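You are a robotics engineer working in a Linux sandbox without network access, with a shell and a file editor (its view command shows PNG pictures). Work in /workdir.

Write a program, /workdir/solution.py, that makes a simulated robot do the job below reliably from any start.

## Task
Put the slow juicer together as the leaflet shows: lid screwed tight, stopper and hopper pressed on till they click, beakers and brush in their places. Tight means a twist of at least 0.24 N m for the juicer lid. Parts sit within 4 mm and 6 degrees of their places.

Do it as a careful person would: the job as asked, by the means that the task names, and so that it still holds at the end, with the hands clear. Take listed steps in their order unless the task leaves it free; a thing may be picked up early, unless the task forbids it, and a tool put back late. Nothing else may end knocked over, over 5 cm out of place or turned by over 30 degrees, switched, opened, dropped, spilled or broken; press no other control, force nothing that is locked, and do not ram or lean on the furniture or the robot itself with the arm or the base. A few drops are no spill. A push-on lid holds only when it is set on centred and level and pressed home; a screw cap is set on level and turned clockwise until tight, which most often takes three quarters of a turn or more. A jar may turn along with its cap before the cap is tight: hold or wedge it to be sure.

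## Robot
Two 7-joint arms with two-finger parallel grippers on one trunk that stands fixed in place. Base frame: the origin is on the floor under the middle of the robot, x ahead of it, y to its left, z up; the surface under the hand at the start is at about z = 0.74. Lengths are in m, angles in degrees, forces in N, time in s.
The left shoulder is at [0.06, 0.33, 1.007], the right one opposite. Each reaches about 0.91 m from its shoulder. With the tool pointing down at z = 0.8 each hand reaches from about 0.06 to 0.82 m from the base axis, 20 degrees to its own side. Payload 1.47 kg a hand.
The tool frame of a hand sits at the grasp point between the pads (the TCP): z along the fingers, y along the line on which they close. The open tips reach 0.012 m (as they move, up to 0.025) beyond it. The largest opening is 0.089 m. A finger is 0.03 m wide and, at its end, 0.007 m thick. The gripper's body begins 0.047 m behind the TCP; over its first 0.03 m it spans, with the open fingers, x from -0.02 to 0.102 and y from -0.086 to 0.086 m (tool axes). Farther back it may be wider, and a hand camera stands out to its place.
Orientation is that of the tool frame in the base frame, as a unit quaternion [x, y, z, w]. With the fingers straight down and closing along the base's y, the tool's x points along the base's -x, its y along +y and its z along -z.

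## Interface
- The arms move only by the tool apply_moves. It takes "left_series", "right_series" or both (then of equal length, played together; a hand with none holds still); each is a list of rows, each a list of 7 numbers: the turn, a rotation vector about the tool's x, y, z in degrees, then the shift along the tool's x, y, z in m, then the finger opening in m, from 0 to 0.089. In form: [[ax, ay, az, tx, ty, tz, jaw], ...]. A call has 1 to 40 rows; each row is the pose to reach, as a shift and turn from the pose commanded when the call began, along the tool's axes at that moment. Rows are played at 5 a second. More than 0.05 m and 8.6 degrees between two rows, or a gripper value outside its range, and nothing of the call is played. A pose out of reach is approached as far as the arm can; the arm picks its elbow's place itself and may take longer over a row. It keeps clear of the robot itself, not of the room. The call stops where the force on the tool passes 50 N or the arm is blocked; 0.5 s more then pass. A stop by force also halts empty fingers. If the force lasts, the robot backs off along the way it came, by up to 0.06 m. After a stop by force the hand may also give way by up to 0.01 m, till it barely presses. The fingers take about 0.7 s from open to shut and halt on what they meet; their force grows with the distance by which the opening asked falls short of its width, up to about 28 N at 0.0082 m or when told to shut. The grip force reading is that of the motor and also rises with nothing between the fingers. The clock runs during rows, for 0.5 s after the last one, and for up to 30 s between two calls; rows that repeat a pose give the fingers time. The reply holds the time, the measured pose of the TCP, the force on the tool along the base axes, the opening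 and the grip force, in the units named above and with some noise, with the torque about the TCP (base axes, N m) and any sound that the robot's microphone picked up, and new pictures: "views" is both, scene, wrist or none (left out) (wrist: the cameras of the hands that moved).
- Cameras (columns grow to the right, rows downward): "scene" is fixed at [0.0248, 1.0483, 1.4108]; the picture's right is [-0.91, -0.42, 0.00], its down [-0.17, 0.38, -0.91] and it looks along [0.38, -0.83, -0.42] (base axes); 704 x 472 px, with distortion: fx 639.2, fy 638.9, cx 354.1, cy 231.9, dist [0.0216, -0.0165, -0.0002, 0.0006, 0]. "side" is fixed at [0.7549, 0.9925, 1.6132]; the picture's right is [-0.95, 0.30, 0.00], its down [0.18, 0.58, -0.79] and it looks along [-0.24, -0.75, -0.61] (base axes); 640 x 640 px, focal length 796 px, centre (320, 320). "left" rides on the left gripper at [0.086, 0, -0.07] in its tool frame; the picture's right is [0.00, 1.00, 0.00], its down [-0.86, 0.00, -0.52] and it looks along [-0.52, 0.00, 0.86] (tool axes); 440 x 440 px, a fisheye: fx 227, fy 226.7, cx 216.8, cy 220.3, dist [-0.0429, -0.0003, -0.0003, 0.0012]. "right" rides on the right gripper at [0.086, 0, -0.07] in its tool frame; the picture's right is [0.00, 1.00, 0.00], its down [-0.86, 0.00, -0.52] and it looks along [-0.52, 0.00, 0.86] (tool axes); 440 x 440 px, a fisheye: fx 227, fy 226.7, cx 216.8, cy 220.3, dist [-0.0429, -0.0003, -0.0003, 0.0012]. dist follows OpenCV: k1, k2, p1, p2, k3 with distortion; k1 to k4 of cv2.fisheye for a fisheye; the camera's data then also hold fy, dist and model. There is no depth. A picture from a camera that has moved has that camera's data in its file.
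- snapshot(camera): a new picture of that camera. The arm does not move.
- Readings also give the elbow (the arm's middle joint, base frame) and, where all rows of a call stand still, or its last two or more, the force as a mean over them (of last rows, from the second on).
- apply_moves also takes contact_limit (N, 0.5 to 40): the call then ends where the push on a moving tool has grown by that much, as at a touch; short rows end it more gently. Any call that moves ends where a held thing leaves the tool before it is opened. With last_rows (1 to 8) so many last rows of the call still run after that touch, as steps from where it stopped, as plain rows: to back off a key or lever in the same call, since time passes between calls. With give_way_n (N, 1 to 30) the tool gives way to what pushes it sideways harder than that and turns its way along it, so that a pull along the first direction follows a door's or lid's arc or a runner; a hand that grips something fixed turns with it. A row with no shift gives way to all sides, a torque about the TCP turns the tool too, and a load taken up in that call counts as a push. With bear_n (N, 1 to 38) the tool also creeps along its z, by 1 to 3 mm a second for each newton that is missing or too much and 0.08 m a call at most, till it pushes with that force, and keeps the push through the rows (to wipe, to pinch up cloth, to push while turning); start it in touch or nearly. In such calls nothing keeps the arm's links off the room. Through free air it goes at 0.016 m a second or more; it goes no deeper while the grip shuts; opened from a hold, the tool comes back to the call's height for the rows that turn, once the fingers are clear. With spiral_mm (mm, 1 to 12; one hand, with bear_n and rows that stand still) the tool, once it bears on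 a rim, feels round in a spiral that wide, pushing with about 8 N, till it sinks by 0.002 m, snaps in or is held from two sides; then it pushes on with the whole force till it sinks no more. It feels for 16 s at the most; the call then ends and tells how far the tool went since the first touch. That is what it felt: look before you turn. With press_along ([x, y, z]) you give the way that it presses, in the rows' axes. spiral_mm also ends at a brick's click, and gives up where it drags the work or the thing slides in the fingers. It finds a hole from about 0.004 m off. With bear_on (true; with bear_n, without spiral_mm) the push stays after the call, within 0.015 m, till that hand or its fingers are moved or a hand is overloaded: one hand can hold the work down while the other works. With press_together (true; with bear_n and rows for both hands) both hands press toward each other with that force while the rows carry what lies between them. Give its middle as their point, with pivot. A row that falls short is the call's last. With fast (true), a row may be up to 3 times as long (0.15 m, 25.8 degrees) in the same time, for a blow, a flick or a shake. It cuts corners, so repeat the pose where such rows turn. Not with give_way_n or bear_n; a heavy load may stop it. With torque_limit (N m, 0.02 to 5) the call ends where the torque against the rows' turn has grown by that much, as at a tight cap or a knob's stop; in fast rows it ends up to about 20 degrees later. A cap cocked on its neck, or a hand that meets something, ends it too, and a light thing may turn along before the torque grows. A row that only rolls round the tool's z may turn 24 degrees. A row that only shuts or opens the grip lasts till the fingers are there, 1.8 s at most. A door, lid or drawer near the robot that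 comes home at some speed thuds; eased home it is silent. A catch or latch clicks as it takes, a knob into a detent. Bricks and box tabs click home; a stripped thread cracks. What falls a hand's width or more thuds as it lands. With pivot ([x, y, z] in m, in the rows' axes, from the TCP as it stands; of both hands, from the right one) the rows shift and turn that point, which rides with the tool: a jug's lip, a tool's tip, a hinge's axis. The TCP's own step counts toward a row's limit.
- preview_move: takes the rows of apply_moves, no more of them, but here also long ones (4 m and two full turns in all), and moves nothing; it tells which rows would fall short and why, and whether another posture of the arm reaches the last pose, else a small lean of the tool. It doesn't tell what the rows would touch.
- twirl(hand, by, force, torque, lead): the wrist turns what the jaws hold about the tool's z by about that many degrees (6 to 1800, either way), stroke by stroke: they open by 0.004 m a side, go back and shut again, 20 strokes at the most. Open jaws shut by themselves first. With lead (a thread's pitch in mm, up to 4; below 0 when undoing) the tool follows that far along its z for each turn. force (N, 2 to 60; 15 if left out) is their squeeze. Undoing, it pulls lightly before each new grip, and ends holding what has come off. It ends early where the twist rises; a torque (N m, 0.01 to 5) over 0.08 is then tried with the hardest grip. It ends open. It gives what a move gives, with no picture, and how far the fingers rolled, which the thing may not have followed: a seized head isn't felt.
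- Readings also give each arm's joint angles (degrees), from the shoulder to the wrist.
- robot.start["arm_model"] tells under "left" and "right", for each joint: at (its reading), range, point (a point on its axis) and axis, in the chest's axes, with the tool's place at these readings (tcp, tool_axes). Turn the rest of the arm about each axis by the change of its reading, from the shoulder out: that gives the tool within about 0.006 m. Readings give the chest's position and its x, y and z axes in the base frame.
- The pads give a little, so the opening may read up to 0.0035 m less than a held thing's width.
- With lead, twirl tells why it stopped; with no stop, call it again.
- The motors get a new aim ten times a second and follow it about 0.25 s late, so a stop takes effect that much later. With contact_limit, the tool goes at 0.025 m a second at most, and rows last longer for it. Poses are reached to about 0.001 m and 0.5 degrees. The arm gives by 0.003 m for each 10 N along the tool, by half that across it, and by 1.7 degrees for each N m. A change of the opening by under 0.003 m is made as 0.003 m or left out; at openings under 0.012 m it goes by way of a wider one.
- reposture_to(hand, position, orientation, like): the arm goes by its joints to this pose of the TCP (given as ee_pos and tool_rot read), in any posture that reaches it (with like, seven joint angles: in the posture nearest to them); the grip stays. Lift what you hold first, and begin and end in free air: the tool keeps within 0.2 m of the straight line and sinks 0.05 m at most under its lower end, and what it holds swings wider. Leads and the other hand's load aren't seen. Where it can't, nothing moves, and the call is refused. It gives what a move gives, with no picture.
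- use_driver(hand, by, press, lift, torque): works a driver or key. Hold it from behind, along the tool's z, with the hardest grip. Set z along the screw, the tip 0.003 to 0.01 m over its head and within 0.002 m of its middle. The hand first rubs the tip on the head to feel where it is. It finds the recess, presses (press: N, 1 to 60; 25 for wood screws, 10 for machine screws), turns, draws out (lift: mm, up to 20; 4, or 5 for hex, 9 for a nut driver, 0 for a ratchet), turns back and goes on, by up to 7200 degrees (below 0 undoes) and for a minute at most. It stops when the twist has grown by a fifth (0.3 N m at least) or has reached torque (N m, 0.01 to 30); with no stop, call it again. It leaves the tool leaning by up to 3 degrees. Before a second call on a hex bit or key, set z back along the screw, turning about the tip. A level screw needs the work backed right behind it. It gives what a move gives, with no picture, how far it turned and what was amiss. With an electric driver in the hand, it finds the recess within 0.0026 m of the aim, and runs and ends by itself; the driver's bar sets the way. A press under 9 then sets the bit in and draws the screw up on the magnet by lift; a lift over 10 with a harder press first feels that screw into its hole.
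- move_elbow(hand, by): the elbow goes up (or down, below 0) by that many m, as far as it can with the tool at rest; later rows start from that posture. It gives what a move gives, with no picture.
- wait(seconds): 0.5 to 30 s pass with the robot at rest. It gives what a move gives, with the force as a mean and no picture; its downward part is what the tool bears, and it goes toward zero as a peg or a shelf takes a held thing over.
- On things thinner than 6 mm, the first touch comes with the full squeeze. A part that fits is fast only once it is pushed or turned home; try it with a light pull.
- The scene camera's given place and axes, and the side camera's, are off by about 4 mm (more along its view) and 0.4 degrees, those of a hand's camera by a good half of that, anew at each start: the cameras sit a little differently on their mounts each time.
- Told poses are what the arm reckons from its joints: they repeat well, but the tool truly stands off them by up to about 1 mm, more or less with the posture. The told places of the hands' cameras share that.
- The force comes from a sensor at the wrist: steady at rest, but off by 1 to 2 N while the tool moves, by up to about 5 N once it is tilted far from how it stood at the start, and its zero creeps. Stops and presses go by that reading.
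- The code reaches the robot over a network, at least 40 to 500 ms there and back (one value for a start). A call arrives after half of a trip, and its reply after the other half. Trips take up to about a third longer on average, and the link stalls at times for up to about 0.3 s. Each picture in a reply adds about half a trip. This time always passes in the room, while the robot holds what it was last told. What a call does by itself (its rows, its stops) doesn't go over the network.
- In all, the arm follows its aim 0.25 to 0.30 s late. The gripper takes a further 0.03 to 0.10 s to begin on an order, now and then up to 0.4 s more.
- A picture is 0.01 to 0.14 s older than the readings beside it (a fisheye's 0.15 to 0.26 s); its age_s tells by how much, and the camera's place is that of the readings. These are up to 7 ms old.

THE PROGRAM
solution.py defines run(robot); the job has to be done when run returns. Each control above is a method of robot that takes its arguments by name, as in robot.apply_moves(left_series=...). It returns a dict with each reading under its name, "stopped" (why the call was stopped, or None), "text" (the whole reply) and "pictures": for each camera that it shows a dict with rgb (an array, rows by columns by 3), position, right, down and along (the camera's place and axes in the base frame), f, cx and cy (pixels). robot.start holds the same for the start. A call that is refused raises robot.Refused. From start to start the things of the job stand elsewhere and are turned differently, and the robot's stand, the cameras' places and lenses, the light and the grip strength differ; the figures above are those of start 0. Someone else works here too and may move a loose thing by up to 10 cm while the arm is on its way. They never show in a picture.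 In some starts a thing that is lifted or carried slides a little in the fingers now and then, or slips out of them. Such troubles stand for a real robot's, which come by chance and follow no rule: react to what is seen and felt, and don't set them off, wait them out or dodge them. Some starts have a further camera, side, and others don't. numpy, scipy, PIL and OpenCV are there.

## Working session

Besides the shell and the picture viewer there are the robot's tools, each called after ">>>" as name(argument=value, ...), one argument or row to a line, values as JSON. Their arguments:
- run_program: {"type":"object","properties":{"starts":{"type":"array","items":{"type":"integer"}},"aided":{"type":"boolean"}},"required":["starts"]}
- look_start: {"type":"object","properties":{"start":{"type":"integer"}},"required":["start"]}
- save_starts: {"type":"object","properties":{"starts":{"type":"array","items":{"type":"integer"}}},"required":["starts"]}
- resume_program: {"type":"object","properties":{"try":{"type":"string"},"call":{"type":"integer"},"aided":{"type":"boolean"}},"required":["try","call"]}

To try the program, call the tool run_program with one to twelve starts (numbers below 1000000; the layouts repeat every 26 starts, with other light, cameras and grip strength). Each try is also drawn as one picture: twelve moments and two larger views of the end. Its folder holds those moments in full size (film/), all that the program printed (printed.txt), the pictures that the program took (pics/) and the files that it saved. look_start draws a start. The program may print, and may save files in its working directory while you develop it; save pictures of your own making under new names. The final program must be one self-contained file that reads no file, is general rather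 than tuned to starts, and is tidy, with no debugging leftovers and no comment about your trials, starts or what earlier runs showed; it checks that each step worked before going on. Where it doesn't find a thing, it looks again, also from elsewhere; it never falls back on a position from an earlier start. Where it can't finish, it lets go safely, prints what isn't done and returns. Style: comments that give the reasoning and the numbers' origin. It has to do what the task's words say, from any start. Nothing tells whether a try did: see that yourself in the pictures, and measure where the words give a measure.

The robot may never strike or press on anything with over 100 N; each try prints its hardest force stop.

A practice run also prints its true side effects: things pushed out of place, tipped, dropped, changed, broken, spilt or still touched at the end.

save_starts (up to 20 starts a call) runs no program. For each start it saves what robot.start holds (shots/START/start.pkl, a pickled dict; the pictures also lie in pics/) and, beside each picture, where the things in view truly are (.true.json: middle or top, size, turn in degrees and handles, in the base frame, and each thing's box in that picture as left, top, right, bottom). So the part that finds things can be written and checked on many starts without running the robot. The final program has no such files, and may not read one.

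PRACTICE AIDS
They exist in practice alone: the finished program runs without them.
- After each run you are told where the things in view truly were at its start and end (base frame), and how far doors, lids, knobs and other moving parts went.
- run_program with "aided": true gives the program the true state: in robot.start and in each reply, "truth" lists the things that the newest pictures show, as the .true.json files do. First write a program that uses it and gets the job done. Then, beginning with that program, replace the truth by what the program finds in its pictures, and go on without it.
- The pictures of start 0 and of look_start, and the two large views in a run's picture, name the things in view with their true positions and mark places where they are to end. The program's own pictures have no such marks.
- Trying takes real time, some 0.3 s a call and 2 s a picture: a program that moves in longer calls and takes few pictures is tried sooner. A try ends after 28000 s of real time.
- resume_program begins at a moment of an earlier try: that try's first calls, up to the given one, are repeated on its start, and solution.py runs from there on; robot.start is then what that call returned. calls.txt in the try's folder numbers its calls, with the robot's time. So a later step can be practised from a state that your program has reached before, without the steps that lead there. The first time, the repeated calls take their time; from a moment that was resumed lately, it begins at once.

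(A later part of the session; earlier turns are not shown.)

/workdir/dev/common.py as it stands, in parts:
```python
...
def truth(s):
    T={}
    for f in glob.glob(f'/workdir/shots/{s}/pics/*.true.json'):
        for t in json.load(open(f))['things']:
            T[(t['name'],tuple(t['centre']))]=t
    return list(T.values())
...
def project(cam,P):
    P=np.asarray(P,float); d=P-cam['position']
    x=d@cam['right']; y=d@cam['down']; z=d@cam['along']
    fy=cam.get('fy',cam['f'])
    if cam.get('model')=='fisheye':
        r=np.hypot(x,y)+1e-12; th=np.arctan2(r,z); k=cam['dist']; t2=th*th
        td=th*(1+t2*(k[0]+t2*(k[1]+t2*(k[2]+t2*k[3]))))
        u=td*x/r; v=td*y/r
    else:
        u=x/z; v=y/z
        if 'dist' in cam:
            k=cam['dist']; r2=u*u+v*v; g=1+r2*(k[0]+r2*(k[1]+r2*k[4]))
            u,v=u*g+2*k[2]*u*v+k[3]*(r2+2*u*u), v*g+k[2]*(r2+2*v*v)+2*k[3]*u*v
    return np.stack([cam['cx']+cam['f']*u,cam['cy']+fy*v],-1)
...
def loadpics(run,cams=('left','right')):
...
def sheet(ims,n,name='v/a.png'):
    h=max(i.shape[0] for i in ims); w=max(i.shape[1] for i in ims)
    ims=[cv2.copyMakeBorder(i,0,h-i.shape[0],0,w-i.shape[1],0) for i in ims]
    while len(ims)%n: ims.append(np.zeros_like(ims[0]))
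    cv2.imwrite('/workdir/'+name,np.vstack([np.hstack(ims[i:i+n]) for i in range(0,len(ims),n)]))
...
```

View /workdir/v/a.png

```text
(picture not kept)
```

View /workdir/v/b.png

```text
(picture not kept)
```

```bash
cd /workdir; mkdir -p src; cat > src/10_geometry.py <<'E'
import cv2
import numpy as np
from scipy.spatial.transform import Rotation

TABLE = 0.74                      # height of the table top, as the task gives it
UP = np.array([0.0, 0.0, 1.0])
MM = 0.001


# ---------------------------------------------------------------------------
# Poses: 4 x 4 matrices in metres; angles are degrees unless a name says not
# ---------------------------------------------------------------------------

def pose(p=(0.0, 0.0, 0.0), R=None):
    T = np.eye(4)
    T[:3, 3] = p
    if R is not None:
        T[:3, :3] = R
    return T


def shift(x=0.0, y=0.0, z=0.0):
    return pose((x, y, z))


def turn(axis, angle):
    """A turn about the x, y or z axis."""
    i, j = {"x": (1, 2), "y": (2, 0), "z": (0, 1)}[axis]
    c, s = np.cos(np.radians(angle)), np.sin(np.radians(angle))
    T = np.eye(4)
    T[i, i], T[i, j], T[j, i], T[j, j] = c, -s, s, c
    return T


def small(v):
    """The pose of a shift v[:3] and a rotation vector v[3:] (radians)."""
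    return pose(v[:3], cv2.Rodrigues(np.array(v[3:6], float))[0])


def inverse(T):
    return np.linalg.inv(T)


def carry(T, points):
    """Points moved by a pose, or by each of a stack of poses."""
    return points @ np.swapaxes(T[..., :3, :3], -1, -2) + T[..., None, :3, 3]


def norm(v):
    return np.sqrt(np.sum(np.square(v), axis=-1))


def unit(v):
    return v / (norm(v)[..., None] + 1e-12)


def wrap(angle, period=360.0):
    return (angle + period / 2) % period - period / 2


def yaw_of(T):
    return np.degrees(np.arctan2(T[1, 0] - T[0, 1], T[0, 0] + T[1, 1]))


def tilt_of(T):
    return np.degrees(np.arccos(np.clip(T[2, 2], -1, 1)))


def standing(x, y, yaw=0.0):
    return shift(x, y, TABLE) @ turn("z", yaw)


def between(A, B, share):
    """The pose so far along the straight way from A to B."""
    spin = Rotation.from_matrix(A[:3, :3].T @ B[:3, :3]).as_rotvec()
    return pose(A[:3, 3] + share * (B[:3, 3] - A[:3, 3]),
                A[:3, :3] @ cv2.Rodrigues(spin * share)[0])


def apart(A, B):
    """Distance and angle between two poses."""
    cosine = (np.trace(A[:3, :3].T @ B[:3, :3]) - 1) / 2
    return norm(A[:3, 3] - B[:3, 3]), np.degrees(np.arccos(np.clip(cosine, -1, 1)))


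# ---------------------------------------------------------------------------
# Solids. One description serves for the edges that a camera should see, for
# what hides them, and for the clearance of the hands.
# ---------------------------------------------------------------------------

class Lathe:
    """A solid of revolution about z from its (radius, height) outline in mm.

    A corner with a third number, 0, is rounded or inside: it shows no edge.
    """
    CELL, PAD = 0.4 * MM, 0.012

    def __init__(self, outline, at=(0, 0)):
        self.corners = np.array([c[:2] for c in outline]) * MM
        self.sharp = np.array([len(c) == 2 and c[0] > 0 for c in outline])
        self.at = np.array([at[0], at[1], 0.0]) * MM
        self.low = np.array([-self.PAD, self.corners[:, 1].min() - self.PAD])
        self.high = self.corners.max(0) + self.PAD
        cols, rows = np.ceil((self.high - self.low) / self.CELL).astype(int) + 2
        drawn = self.corners.copy()
        drawn[drawn[:, 0] == 0, 0] = -2 * self.PAD     # the axis is no surface
        inside = np.zeros((rows, cols), np.uint8)
        cv2.fillPoly(inside, [np.round((drawn - self.low) / self.CELL).astype(np.int32)], 1)
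        out, deep = (cv2.distanceTransform(m, cv2.DIST_L2, cv2.DIST_MASK_PRECISE)
                     for m in (1 - inside, inside))
        self.table = (out - np.maximum(deep - 1, 0)) * self.CELL

    def distance(self, P):
        r = np.hypot(P[..., 0] - self.at[0], P[..., 1] - self.at[1])
        rc, zc = np.minimum(r, self.high[0]), np.clip(P[..., 2], self.low[1], self.high[1])
        near = self.table[((zc - self.low[1]) / self.CELL + 0.5).astype(int),
                          ((rc - self.low[0]) / self.CELL + 0.5).astype(int)]
        beyond = np.hypot(r - rc, P[..., 2] - zc)
        return np.where(beyond > 0, np.sqrt(near ** 2 + beyond * (beyond + 2 * self.PAD)), near)

    def ring(self, r, z, step):
        a = np.linspace(0, 2 * np.pi, max(12, int(2 * np.pi * r / step)), endpoint=False)
        c, s = np.cos(a), np.sin(a)
        return np.c_[r * c, r * s, np.full_like(a, z)] + self.at, np.c_[-s, c, 0 * a]

    def edges(self, eye, step):
        """Points and directions of the sharp rims and of the outline seen from eye."""
        found = [self.ring(r, z, step) for r, z in self.corners[self.sharp]]
        eye = eye - self.at
        for (r0, z0), (r1, z1) in zip(self.corners, np.roll(self.corners, -1, 0)):
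            if z1 - z0 < 4 * MM or min(r0, r1) == 0:    # outer walls run upward
                continue
            cosine = (r0 + (eye[2] - z0) * (r1 - r0) / (z1 - z0)) / (np.hypot(*eye[:2]) + 1e-9)
            if abs(cosine) >= 1:
                continue
            count = max(2, int(1.5 * (z1 - z0) / step))
            share = (np.arange(count)[:, None] + 0.5) / count
            for a in np.arctan2(eye[1], eye[0]) + np.array([1, -1]) * np.arccos(cosine):
                foot = np.array([r0 * np.cos(a), r0 * np.sin(a), z0])
                line = np.array([r1 * np.cos(a), r1 * np.sin(a), z1]) - foot
                found.append((self.at + foot + share * line, np.tile(unit(line), (count, 1))))
        return found

    def skin(self, step):
        rings = []
        for a, b in zip(self.corners, np.roll(self.corners, -1, 0)):
            if a[0] > 0 or b[0] > 0:
                count = int(np.ceil(norm(b - a) / step))
                rings += [self.ring(*(a + (b - a) * k / count), step)[0] for k in range(count)]
        return np.vstack(rings)


class Block:
    """A box from its x, y and z ranges in mm."""

    def __init__(self, x, y, z, yaw=0, sharp=True):
        low, high = np.array([x, y, z], float).T * MM
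        self.half, self.sharp = (high - low) / 2, sharp
        self.T = turn("z", yaw) @ pose((low + high) / 2)

    def distance(self, P):
        d = np.abs((P - self.T[:3, 3]) @ self.T[:3, :3]) - self.half
        deepest = np.maximum(np.maximum(d[..., 0], d[..., 1]), d[..., 2])
        return norm(np.maximum(d, 0)) + np.minimum(deepest, 0)

    def edges(self, eye, step):
        found = []
        for k in range(3 if self.sharp else 0):
            count = int(2 * self.half[k] / step)
            for a, b in ((1, 1), (1, -1), (-1, 1), (-1, -1)) if count else ():
                P = np.tile(np.roll([0.0, a, b], k), (count, 1))
                P[:, k] = (2 * np.arange(count) + 2) / (count + 1) - 1
                found.append((carry(self.T, P * self.half), np.tile(self.T[:3, k], (count, 1))))
        return found

    def skin(self, step):
        axes = [np.linspace(-1, 1, int(np.ceil(2 * h / step)) + 1) for h in self.half]
        P = np.stack(np.meshgrid(*axes), -1).reshape(-1, 3)
        return carry(self.T, P[np.abs(P).max(1) == 1] * self.half)


class Solid:
    """A union of lathes and blocks."""

    def __init__(self, *pieces):
        self.pieces = pieces
        self.points = self.skin(0.012)
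        self.middle = (self.points.min(0) + self.points.max(0)) / 2
        self.size = norm(self.points - self.middle).max()
        self.height = self.points[:, 2].max()

    def distance(self, P):
        """Signed distance of points in the solid's own frame; below 0 inside."""
        return np.minimum.reduce([piece.distance(P) for piece in self.pieces])

    def skin(self, step):
        """Points all over the surface, about one step apart."""
        P = np.vstack([piece.skin(step) for piece in self.pieces])
        P = P[np.argsort(-norm(P - P.mean(0)))]          # keep the outermost of each cell
        return P[np.unique(np.round(P / (0.7 * step)), axis=0, return_index=True)[1]]

    def hides(self, P, eye):
        """Whether the solid lies between each point and the eye (rays stepped by distance)."""
        way, length = unit(eye - P), norm(eye - P)
        nearest = np.sum((self.middle - P) * way, -1)
        gone = np.maximum(1.2 * MM, nearest - self.size)
        length = np.minimum(length, nearest + self.size)
        hidden = np.zeros(len(P), bool)
        live = np.flatnonzero(norm(P + nearest[:, None] * way - self.middle) < self.size)
        while len(live := live[gone[live] < length[live]]):
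            ahead = gone[live, None] + np.arange(6) * 1.2 * MM
            d = self.distance(P[live, None] + ahead[..., None] * way[live, None])
            hidden[live] = d.min(1) < -0.3 * MM
            gone[live] = ahead[:, -1] + np.maximum(d[:, -1], 1.2 * MM)
            live = live[~hidden[live]]
        return hidden

    def edges(self, eye, step):
        """Points and directions of the edges that show from eye, in the solid's frame."""
        found = [edge for piece in self.pieces for edge in piece.edges(eye, step)]
        P, D = (np.vstack(part) for part in zip(*found))
        shown = (self.distance(P) > -0.5 * MM) & ~self.hides(P, eye)
        return P[shown], D[shown]
E
cat > dev/geo_fit.py <<'E'
import sys; sys.path.insert(0,'/workdir/dev')
from common import *
exec(open('/workdir/src/10_geometry.py').read())
np.set_printoptions(precision=2,suppress=True,linewidth=200)
class V:
    def __init__(s,pic):
        s.pic=pic; s.T0=pose(pic['position'],Rotation.from_matrix(np.c_[pic['right'],pic['down'],pic['along']]).as_matrix()); s.T=s.T0
        s.im=cv2.GaussianBlur(pic['rgb'].astype(np.float32),(0,0),0.7)
        m=np.zeros((440,440),np.uint8); cv2.circle(m,(217,220),235,1,-1); m[355:]=0
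        for sg in (1,-1): cv2.fillPoly(m,[np.array([[217+sg*x,y] for x,y in [(78,250),(104,250),(140,305),(220,320),(220,400),(80,400),(70,300)]],np.int32)],0)
        s.mask=m; s.side=pic['name'].split('_')[1]
    def proj(s,P,T=None):
        T=s.T if T is None else T
        c=dict(s.pic); c.update(position=T[:3,3],right=T[:3,0],down=T[:3,1],along=T[:3,2]); return project(c,P)
    def ok(s,P):
        uv=s.proj(P).round().astype(int); i=np.clip(uv,0,439); return (s.mask[i[:,1],i[:,0]]>0)&(i==uv).all(1)
    def search(s,P,D,w):
        uv=s.proj(P); t=unit(s.proj(P+D*1e-4)-uv); n=t[:,::-1]*[1,-1]
        o=np.arange(-w-1,w+1.01,0.5)
        prof=0
        for k in (-1.2,0,1.2):
            g=(uv[:,None]+k*t[:,None]+o[None,:,None]*n[:,None]).astype(np.float32)
            prof=prof+cv2.remap(s.im,g[...,0],g[...,1],cv2.INTER_CUBIC)/3
        G=norm(prof[:,2:]-prof[:,:-2])/1.73; o=o[2:-2]; c=G[:,1:-1]
        pk=(c>=G[:,2:])&(c>G[:,:-2])
        sc=pk*np.sqrt(c)*np.exp(-0.5*(o/(0.7*w))**2); j=sc.argmax(1); i=np.arange(len(P))
        a,b,d=G[i,j],G[i,j+1],G[i,j+2]
        off=o[j]+0.25*(a-d)/np.minimum(a-2*b+d,-1e-6)*pk[i,j]
        return uv+off[:,None]*n,n,pk[i,j]*np.clip((b-1)/6,0,1)
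def solve(fun,x,prior,it=4,c=0.7):
    for _ in range(it):
        r,w=fun(x); J=np.stack([(fun(x+np.eye(len(x))[k]*1e-5)[0]-r)/1e-5 for k in range(len(x))],1)
        w=w/(1+(r/c)**2); H=J.T@(J*w[:,None])+np.diag(1/prior**2)
        x=x-np.linalg.solve(H,J.T@(w*r)+x/prior**2)
    return x,np.sqrt(np.sum(w*r*r)/(w.sum()+1e-9)),np.sqrt(np.diag(np.linalg.inv(H)))
def seen(v,name,S,Ts,step=0.003):
    T=Ts[name]; eye=carry(inverse(T),v.T[None,:3,3])[0]
    P,D=S[name].edges(eye,step); W=carry(T,P); k=v.ok(W)
    for o in Ts:
        if o!=name: Ti=inverse(Ts[o]); k&=~S[o].hides(carry(Ti,W),carry(Ti,v.T[None,:3,3])[0])
    return P[k],D[k]
def bundle(views,S,Ts,fix,names,ws=(4,2.5,1.5),maxd=0.27):
    for w in ws:
        for v in views: v.T=v.T0@small(fix)
        obs=[]
        for v in views:
            for i,n in enumerate(names):
                if norm(carry(Ts[n],S[n].middle[None])[0]-v.T[:3,3])>maxd: continue
                P,D=seen(v,n,S,Ts)
                if len(P)>10: obs.append((v,i,P)+v.search(carry(Ts[n],P),D@Ts[n][:3,:3].T,w))
        def mv(x,i): return Ts[names[i]]@small([x[6+3*i],x[7+3*i],0,0,0,x[8+3*i] if len(S[names[i]].pieces)>1 else 0])
        def fun(x):
            return np.concatenate([np.sum((v.proj(carry(mv(x,i),P),v.T0@small(fix+x[:6]))-q)*n,1) for v,i,P,q,n,wt in obs]),np.concatenate([o[-1] for o in obs])
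        x,rms,sd=solve(fun,np.zeros(6+3*len(names)),np.r_[[.003]*3,[.005]*3,[.002,.002,.02]*len(names)])
        fix=fix+x[:6]
        for i,n in enumerate(names): Ts[n]=mv(x,i)
    for v in views: v.T=v.T0@small(fix)
    print('fix mm',fix[:3]*1e3,'deg',np.degrees(fix[3:]),'rms',round(rms,2))
    return fix
def draw(v,name,S,Ts,size=480,zoom=None):
    P,D=seen(v,name,S,Ts,0.002); uv=v.proj(carry(Ts[name],P)); a=v.proj(carry(Ts[name],S[name].points))
    c=(a.min(0)+a.max(0))/2; h=(a.max(0)-a.min(0)).max()/2+8; k=size/2/h
    if zoom is not None: c=v.proj(carry(Ts[name],np.array([zoom[:3]])*MM))[0]; k=zoom[3]
    M=np.array([[-k,0,size/2+k*c[0]],[0,-k,size/2+k*c[1]]])
    im=cv2.warpAffine(v.pic['rgb'][...,::-1],M,(size,size),flags=cv2.INTER_CUBIC); im=(255*(im/255.)**0.7).astype(np.uint8)
    for q in uv@M[:,:2].T+M[:,2]: cv2.circle(im,(int(round(q[0]*8)),int(round(q[1]*8))),6,(0,255,255),-1,cv2.LINE_AA,3)
    return im
def rings(views,name,S,Ts,w=2.5,maxd=0.27):
    T=Ts[name]
    for pc in S[name].pieces:
        items=[]
        if isinstance(pc,Lathe):
            for r,z in pc.corners[pc.sharp]:
                P,D=pc.ring(r,z,0.0015); B=[unit((P-pc.at)*[1,1,0]),0*P+UP]
                if pc.at.any(): B+=[0*P+[1,0,0],0*P+[0,1,0]]
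                items.append((np.r_[r,z,pc.at[:2]][:len(B)],P,D,np.stack(B,-1)))
        elif pc.sharp:
            P,D=(np.vstack(a) for a in zip(*pc.edges(None,0.0015))); L=carry(inverse(pc.T),P)/pc.half
            c=pc.T[:3,:3].T@pc.T[:3,3]
            items.append((np.array([c[k]+s*pc.half[k] for k in range(3) for s in (-1,1)]),P,D,np.stack([(abs(L[:,k]-s)<1e-6)[:,None]*pc.T[:3,k] for k in range(3) for s in (-1,1)],-1)))
        for x0,P,D,B in items:
            vis=[]
            for v in views:
                if norm(carry(T,S[name].middle[None])[0]-v.T[:3,3])>maxd: continue
                W=carry(T,P); k=v.ok(W)&(S[name].distance(P)>-0.0005)
                for o in Ts: Ti=inverse(Ts[o]); k&=~S[o].hides(carry(Ti,W),carry(Ti,v.T[None,:3,3])[0])
                if k.sum()>3: vis.append((v,k))
            if not vis: print(name,x0*1e3,'unseen'); continue
            x=np.zeros(len(x0))
            for ww in (w,w,1.5):
                obs=[(v,k)+v.search(carry(T,(P+B@x)[k]),D[k]@T[:3,:3].T,ww) for v,k in vis]
                fun=lambda x:(np.concatenate([np.sum((v.proj(carry(T,(P+B@x)[k]))-q)*n,1) for v,k,q,n,_ in obs]),np.concatenate([o[-1] for o in obs]))
                x,rms,sd=solve(fun,x,np.full(len(x),0.003))
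            print(name,x0*1e3,'->',((x0+x)*1e3).round(1),'sd',(sd*1e3).round(1),'rms %.2f w %.2f'%(rms,fun(x)[1].mean()))
E
cat > dev/shapes_try.py <<'E'
BEAKER=Solid(Lathe([(0,0),(29,0),(29,70),(26,70),(26,3,0),(0,3)]))
RING=[(31,12,0),(33.5,12,0),(33.5,18),(31,18)]
S={
'juicer base':Solid(Block((-140,140),(-77.5,77.5),(0,12)),
   Lathe([(0,12),(57,12),(54,100),(52,100,0),(52,110),(29,110),(29,115),(5,115,0),(5,151),(0,151)]),
   Lathe(RING,(98,0)),Lathe(RING,(-98,0)),Lathe([(9.5,12,0),(13.5,12),(13.5,36),(9.5,36)],(58,-58)),
   Block((-15,15),(47,68),(12,116)),Block((-15,-7),(54,68),(116,140)),Block((7,15),(54,68),(116,140))),
'juice beaker':BEAKER,'pulp beaker':BEAKER,
'foam sieve':Solid(Lathe([(0,0),(20,0),(24,17,0),(29.5,17),(29.5,27),(21.5,27),(21.5,17),(18,2,0),(0,2)])),
'juicing bowl':Solid(Lathe([(6,0,0),(52,0),(52,12),(51,12,0),(51,62),(48,62),(48,12),(6,12)]),Block((-85,-50),(-10,10),(12,26)),Block((50,84),(-13,13),(12,32)),Block((-6,6),(50,71),(12,32)),Lathe([(0,26),(4,26),(4,34),(0,34)],(-74,0))),
'wiper frame':Solid(Lathe([(40,0),(46,0),(46,6),(40,6)]),Lathe([(43,50),(48,50),(48,61),(43,61)]),*[Block((42,46),(-4,4),(6,50),a) for a in (45,135,225,315)]),
'strainer cone':Solid(Lathe([(6,0,0),(27,0),(39,56,0),(41,56),(41,71),(37,71),(37,56),(25,3),(6,3,0)])),
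'auger':Solid(Lathe([(0,0),(19,0),(19,14,0),(17,52,0),(15,60,0),(10.5,66,0),(10.5,84),(0,84)])),
'food pusher':Solid(Lathe([(0,0),(15.5,0),(15.5,44,0),(21.5,44),(21.5,48),(12,48,0),(12,86,0),(14,88,0),(14,94),(10,96,0),(0,96)])),
'spout stopper':Solid(Lathe([(0,0),(8.5,0),(8.5,16,0),(10.5,17),(10.5,21),(8,22,0),(0,22)])),
'juicer lid':Solid(Lathe([(52,0,0),(56,0),(56,12),(54,12,0),(54,36),(51,40),(21,42),(21,95),(17.5,95),(17.5,38,0),(52,34,0)])),
'juicer hopper':Solid(Lathe([(21.5,0,0),(25.5,0),(25.5,14,0),(27,16,0),(45,42),(42,42),(24,17),(18,17),(18,14,0),(21.5,14,0)])),
}
def poses(s):
    Ts={t['name']:standing(t['centre'][0],t['centre'][1],t['yaw']) for t in truth(s) if t['name'] in S}
    Ts['juicing bowl']=Ts['juicing bowl']@shift(0.0005,-0.0095)
    return Ts
E
cat > dev/g1.py <<'E'
exec(open('/workdir/dev/geo_fit.py').read()); exec(open('/workdir/dev/shapes_try.py').read())
P=[V(p) for p in loadpics('006') if not p['name'].startswith('000')]
TR=poses(14); TL=poses(14)
R=[v for v in P if v.side=='right']; L=[v for v in P if v.side=='left']
nr=['juicer base','pulp beaker','wiper frame','strainer cone','auger','food pusher','juicer lid','juice beaker','spout stopper']
nl=['foam sieve','juicing bowl','spout stopper','juicer hopper','juicer base']
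bundle(R,S,TR,np.zeros(6),nr); bundle(L,S,TL,np.zeros(6),nl)
T0=poses(14)
print({n:((TR[n]-T0[n])[:2,3]*1e3).round(1).tolist() for n in nr});print({n:((TL[n]-T0[n])[:2,3]*1e3).round(1).tolist() for n in nl})
for n in nr[:7]: rings(R,n,S,TR)
for n in nl[:4]: rings(L,n,S,TL)
sheet([draw(P[i],'juicer base',S,TR,640,z) for i,z in [(20,(50,-30,40,4)),(21,(0,0,90,4)),(26,(0,30,100,4)),(25,(0,10,90,4))]]+[draw(P[i],'juicing bowl',S,TL,640) for i in (5,6)],3)
sheet([draw(P[i],n,S,TL if i<13 else TR) for i,n in [(1,'foam sieve'),(3,'spout stopper'),(12,'juicer hopper'),(14,'wiper frame'),(18,'food pusher'),(30,'strainer cone'),(32,'auger'),(34,'juicer lid')]],4,'v/b.png')
E
time python3 dev/g1.py
```

```text
fix mm [0.63 0.28 0.22] deg [-0.39  0.1  -0.11] rms 0.62
fix mm [ 1.03  0.97 -0.72] deg [ 0.11  0.02 -0.29] rms 0.56
{'juicer base': [0.1, 0.0], 'pulp beaker': [-0.6, -0.4], 'wiper frame': [-0.4, -0.1], 'strainer cone': [-0.4, -0.3], 'auger': [-0.0, 0.8], 'food pusher': [-0.7, -0.1], 'juicer lid': [-0.1, -0.5], 'juice beaker': [-1.1, 0.5], 'spout stopper': [-1.1, -0.4]}
{'foam sieve': [0.7, 0.9], 'juicing bowl': [0.5, 1.5], 'spout stopper': [0.2, 0.9], 'juicer hopper': [0.5, 0.4], 'juicer base': [2.7, -0.6]}
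juicer base [-140.   140.   -77.5   77.5    0.    12. ] -> [-139.8  139.9  -77.2   76.3   -1.     9.4] sd [0.1 0.  0.  0.  0.1 0.1] rms 0.52 w 0.83
juicer base [57. 12.] -> [57.2 11.9] sd [0.1 0.2] rms 0.41 w 0.64
juicer base [ 54. 100.] -> [ 54.9 104.3] sd [0.  0.1] rms 0.48 w 0.96
juicer base [ 52. 110.] -> [ 54.7 104.1] sd [0.  0.1] rms 0.46 w 0.91
juicer base [ 29. 110.] -> [ 29.9 109.4] sd [0.1 0.2] rms 0.55 w 0.89
juicer base [ 29. 115.] -> [ 28.4 111.5] sd [0.1 0.1] rms 0.62 w 0.80
juicer base [  5. 151.] -> [  4.9 149.7] sd [0.1 0.2] rms 0.57 w 0.77
juicer base [33.5 18.  98.   0. ] -> [32.7 19.  97.4 -0.8] sd [0.  0.1 0.1 0.1] rms 0.51 w 0.93
juicer base [31. 18. 98.  0.] -> [32.3 18.6 97.4 -0.4] sd [0.  0.1 0.1 0.1] rms 0.51 w 0.90
juicer base [ 33.5  18.  -98.    0. ] -> [ 33.8  16.7 -96.9   0.4] sd [0.1 0.2 0.1 0.1] rms 0.51 w 0.99
juicer base [ 31.  18. -98.   0.] -> [ 30.9  17.4 -96.5  -0.4] sd [0.1 0.2 0.1 0.1] rms 0.41 w 0.93
juicer base [ 13.5  12.   58.  -58. ] -> [ 12.6  13.   55.6 -61.5] sd [0.2 0.3 0.1 0.2] rms 0.30 w 0.64
juicer base [ 13.5  36.   58.  -58. ] -> [ 12.   37.3  57.1 -59.4] sd [0.1 0.2 0.1 0.2] rms 0.69 w 0.68
juicer base [  9.5  36.   58.  -58. ] -> [ 10.7  39.3  57.6 -59.8] sd [0.1 0.2 0.1 0.2] rms 0.58 w 0.91
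juicer base [-15.  15.  47.  68.  12. 116.] -> [-15.7  16.9  45.8  69.6  10.  115.7] sd [0.2 0.2 0.2 0.2 0.7 0.4] rms 0.53 w 0.30
juicer base [-15.  -7.  54.  68. 116. 140.] -> [-15.2  -6.8  53.5  67.6 119.4 141.8] sd [0.1 0.1 0.1 0.3 1.  0.3] rms 0.45 w 0.57
juicer base [  7.  15.  54.  68. 116. 140.] -> [  8.3  16.8  53.7  69.1 120.5 139. ] sd [0.1 0.1 0.1 0.4 0.6 0.4] rms 0.48 w 0.63
pulp beaker [29.  0.] -> [28.3  0.4] sd [0.1 0.3] rms 0.44 w 0.76
pulp beaker [29. 70.] -> [29.  69.9] sd [0.  0.1] rms 0.43 w 0.84
pulp beaker [26. 70.] -> [26.1 70.3] sd [0.  0.1] rms 0.35 w 0.94
wiper frame [40.  0.] -> [41.7 -3.1] sd [0.1 0.3] rms 0.46 w 0.82
wiper frame [46.  0.] -> [45.7 -1.7] sd [0.1 0.2] rms 0.61 w 0.80
wiper frame [46.  6.] -> [46.7  8.2] sd [0.  0.1] rms 0.53 w 0.96
wiper frame [40.  6.] -> [39.3  8.2] sd [0.  0.1] rms 0.51 w 0.96
wiper frame [43. 50.] -> [42.  46.9] sd [0.1 0.2] rms 0.57 w 0.82
wiper frame [48. 50.] -> [48.  48.9] sd [0.1 0.4] rms 0.67 w 0.74
wiper frame [48. 61.] -> [47.5 61.1] sd [0.  0.1] rms 0.65 w 0.90
wiper frame [43. 61.] -> [42.6 60.4] sd [0.  0.1] rms 0.65 w 0.72
wiper frame [42. 46. -4.  4.  6. 50.] -> [43.  46.4 -5.9  4.   7.8 49.7] sd [0.2 0.1 0.1 0.1 0.6 1. ] rms 0.40 w 0.78
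wiper frame [42. 46. -4.  4.  6. 50.] -> [42.2 46.2 -4.4  5.1  7.5 50.6] sd [0.1 0.1 0.1 0.1 0.5 2.5] rms 0.40 w 0.71
wiper frame [42. 46. -4.  4.  6. 50.] -> [42.9 47.1 -4.   5.6  8.  50. ] sd [0.4 0.1 0.1 0.1 1.2 3. ] rms 0.31 w 0.85
wiper frame [42. 46. -4.  4.  6. 50.] -> [41.8 45.6 -4.7  4.6  2.4 49.9] sd [0.3 0.2 0.1 0.1 1.4 3. ] rms 0.37 w 0.64
strainer cone [27.  0.] -> [26.  -1.2] sd [0.2 0.4] rms 0.58 w 0.95
strainer cone [41. 56.] -> [40.3 55.7] sd [0.1 0.1] rms 0.43 w 0.99
strainer cone [41. 71.] -> [40.7 70.9] sd [0. 0.] rms 0.41 w 0.84
strainer cone [37. 71.] -> [37.  71.1] sd [0. 0.] rms 0.47 w 0.68
strainer cone [37. 56.] -> [37.3 56. ] sd [0.1 0.1] rms 0.30 w 0.93
strainer cone [25.  3.] -> [23.7  2.8] sd [0.2 0.4] rms 0.30 w 0.64
auger [19.  0.] -> [18.8 -0.2] sd [0.1 0.3] rms 0.29 w 0.95
auger [10.5 84. ] -> [10.7 83.8] sd [0.1 0.1] rms 0.55 w 0.81
food pusher [15.5  0. ] -> [15.5  1.1] sd [0.2 0.2] rms 0.40 w 0.86
food pusher [21.5 44. ] -> [21.3 46. ] sd [0.1 0.2] rms 0.42 w 0.71
food pusher [21.5 48. ] -> [22.  48.4] sd [0.1 0.1] rms 0.63 w 0.79
food pusher [14. 94.] -> [14.3 92.9] sd [0.1 0.1] rms 0.52 w 0.77
juicer lid [56.  0.] -> [56.3 -0.4] sd [0.1 0.2] rms 0.43 w 0.81
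juicer lid [56. 12.] -> [56.6 13.8] sd [0.1 0.2] rms 0.38 w 0.69
juicer lid [54. 36.] -> [53.2 35.2] sd [0.1 0.1] rms 0.48 w 0.67
juicer lid [51. 40.] -> [50.3 39.5] sd [0.1 0.1] rms 0.37 w 0.67
juicer lid [21. 42.] -> [21.5 39.8] sd [0.1 0.2] rms 0.37 w 0.46
juicer lid [21. 95.] -> [20.  94.2] sd [0.1 0.1] rms 0.47 w 0.62
juicer lid [17.5 95. ] -> [17.4 94.7] sd [0.1 0.1] rms 0.39 w 0.98
foam sieve [20.  0.] -> [21.1 -0.2] sd [0.3 0.4] rms 0.35 w 0.72
foam sieve [29.5 17. ] -> [29.6 17.8] sd [0.1 0.2] rms 0.33 w 0.89
foam sieve [29.5 27. ] -> [29.5 26.8] sd [0.  0.1] rms 0.36 w 0.73
foam sieve [21.5 27. ] -> [21.8 26.8] sd [0.  0.1] rms 0.38 w 0.96
foam sieve [21.5 17. ] -> [22.1 17.1] sd [0.1 0.2] rms 0.56 w 0.81
juicing bowl [52.  0.] -> [51.7 -3.2] sd [0.1 0.5] rms 0.64 w 0.83
juicing bowl [52. 12.] -> [51.9 12. ] sd [0.1 0.3] rms 0.56 w 0.93
juicing bowl [51. 62.] -> [50.6 62.3] sd [0.  0.1] rms 0.62 w 0.71
juicing bowl [48. 62.] -> [48.7 60.7] sd [0.  0.1] rms 0.67 w 0.75
juicing bowl [48. 12.] -> [49.4 11.5] sd [0.1 0.2] rms 0.51 w 0.89
juicing bowl [ 6. 12.] -> [ 5.9 11.8] sd [0.1 0.2] rms 0.55 w 0.91
juicing bowl [-85. -50. -10.  10.  12.  26.] -> [-85.8 -49.  -10.7  10.3  11.1  23.7] sd [0.1 2.1 0.2 0.1 0.7 0.3] rms 0.46 w 0.60
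juicing bowl [ 50.  84. -13.  13.  12.  32.] -> [ 50.2  83.8 -12.1  13.3  13.8  30.9] sd [1.1 0.2 0.1 0.1 0.6 0.5] rms 0.51 w 0.43
juicing bowl [-6.  6. 50. 71. 12. 32.] -> [-5.6  6.6 50.  70.7 14.1 31.4] sd [0.1 0.1 3.  0.2 0.6 0.4] rms 0.41 w 0.63
juicing bowl [  4.  26. -74.   0.] -> [  4.1  27.5 -74.8  -0.4] sd [0.2 0.7 0.3 0.2] rms 0.48 w 0.86
juicing bowl [  4.  34. -74.   0.] -> [  3.8  31.7 -74.2  -0.6] sd [0.1 0.4 0.2 0.2] rms 0.50 w 0.78
spout stopper [8.5 0. ] -> [ 8.7 -0.2] sd [0.2 0.3] rms 0.33 w 0.97
spout stopper [10.5 17. ] -> [10.  15.9] sd [0.2 0.4] rms 0.41 w 0.60
spout stopper [10.5 21. ] -> [10.4 21. ] sd [0.1 0.1] rms 0.32 w 0.95
juicer hopper [25.5  0. ] -> [25.5 -0.1] sd [0.2 0.3] rms 0.34 w 0.95
juicer hopper [45. 42.] -> [45.  41.8] sd [0. 0.] rms 0.31 w 0.97
juicer hopper [42. 42.] -> [41.9 42. ] sd [0.  0.1] rms 0.39 w 0.91
juicer hopper [24. 17.] -> [24.5 17.5] sd [0.1 0.1] rms 0.41 w 0.64
juicer hopper [18. 17.] -> [17.4 16.4] sd [0.1 0.1] rms 0.29 w 0.97
real	0m8.601s
user	0m10.310s
sys	0m0.235s
```

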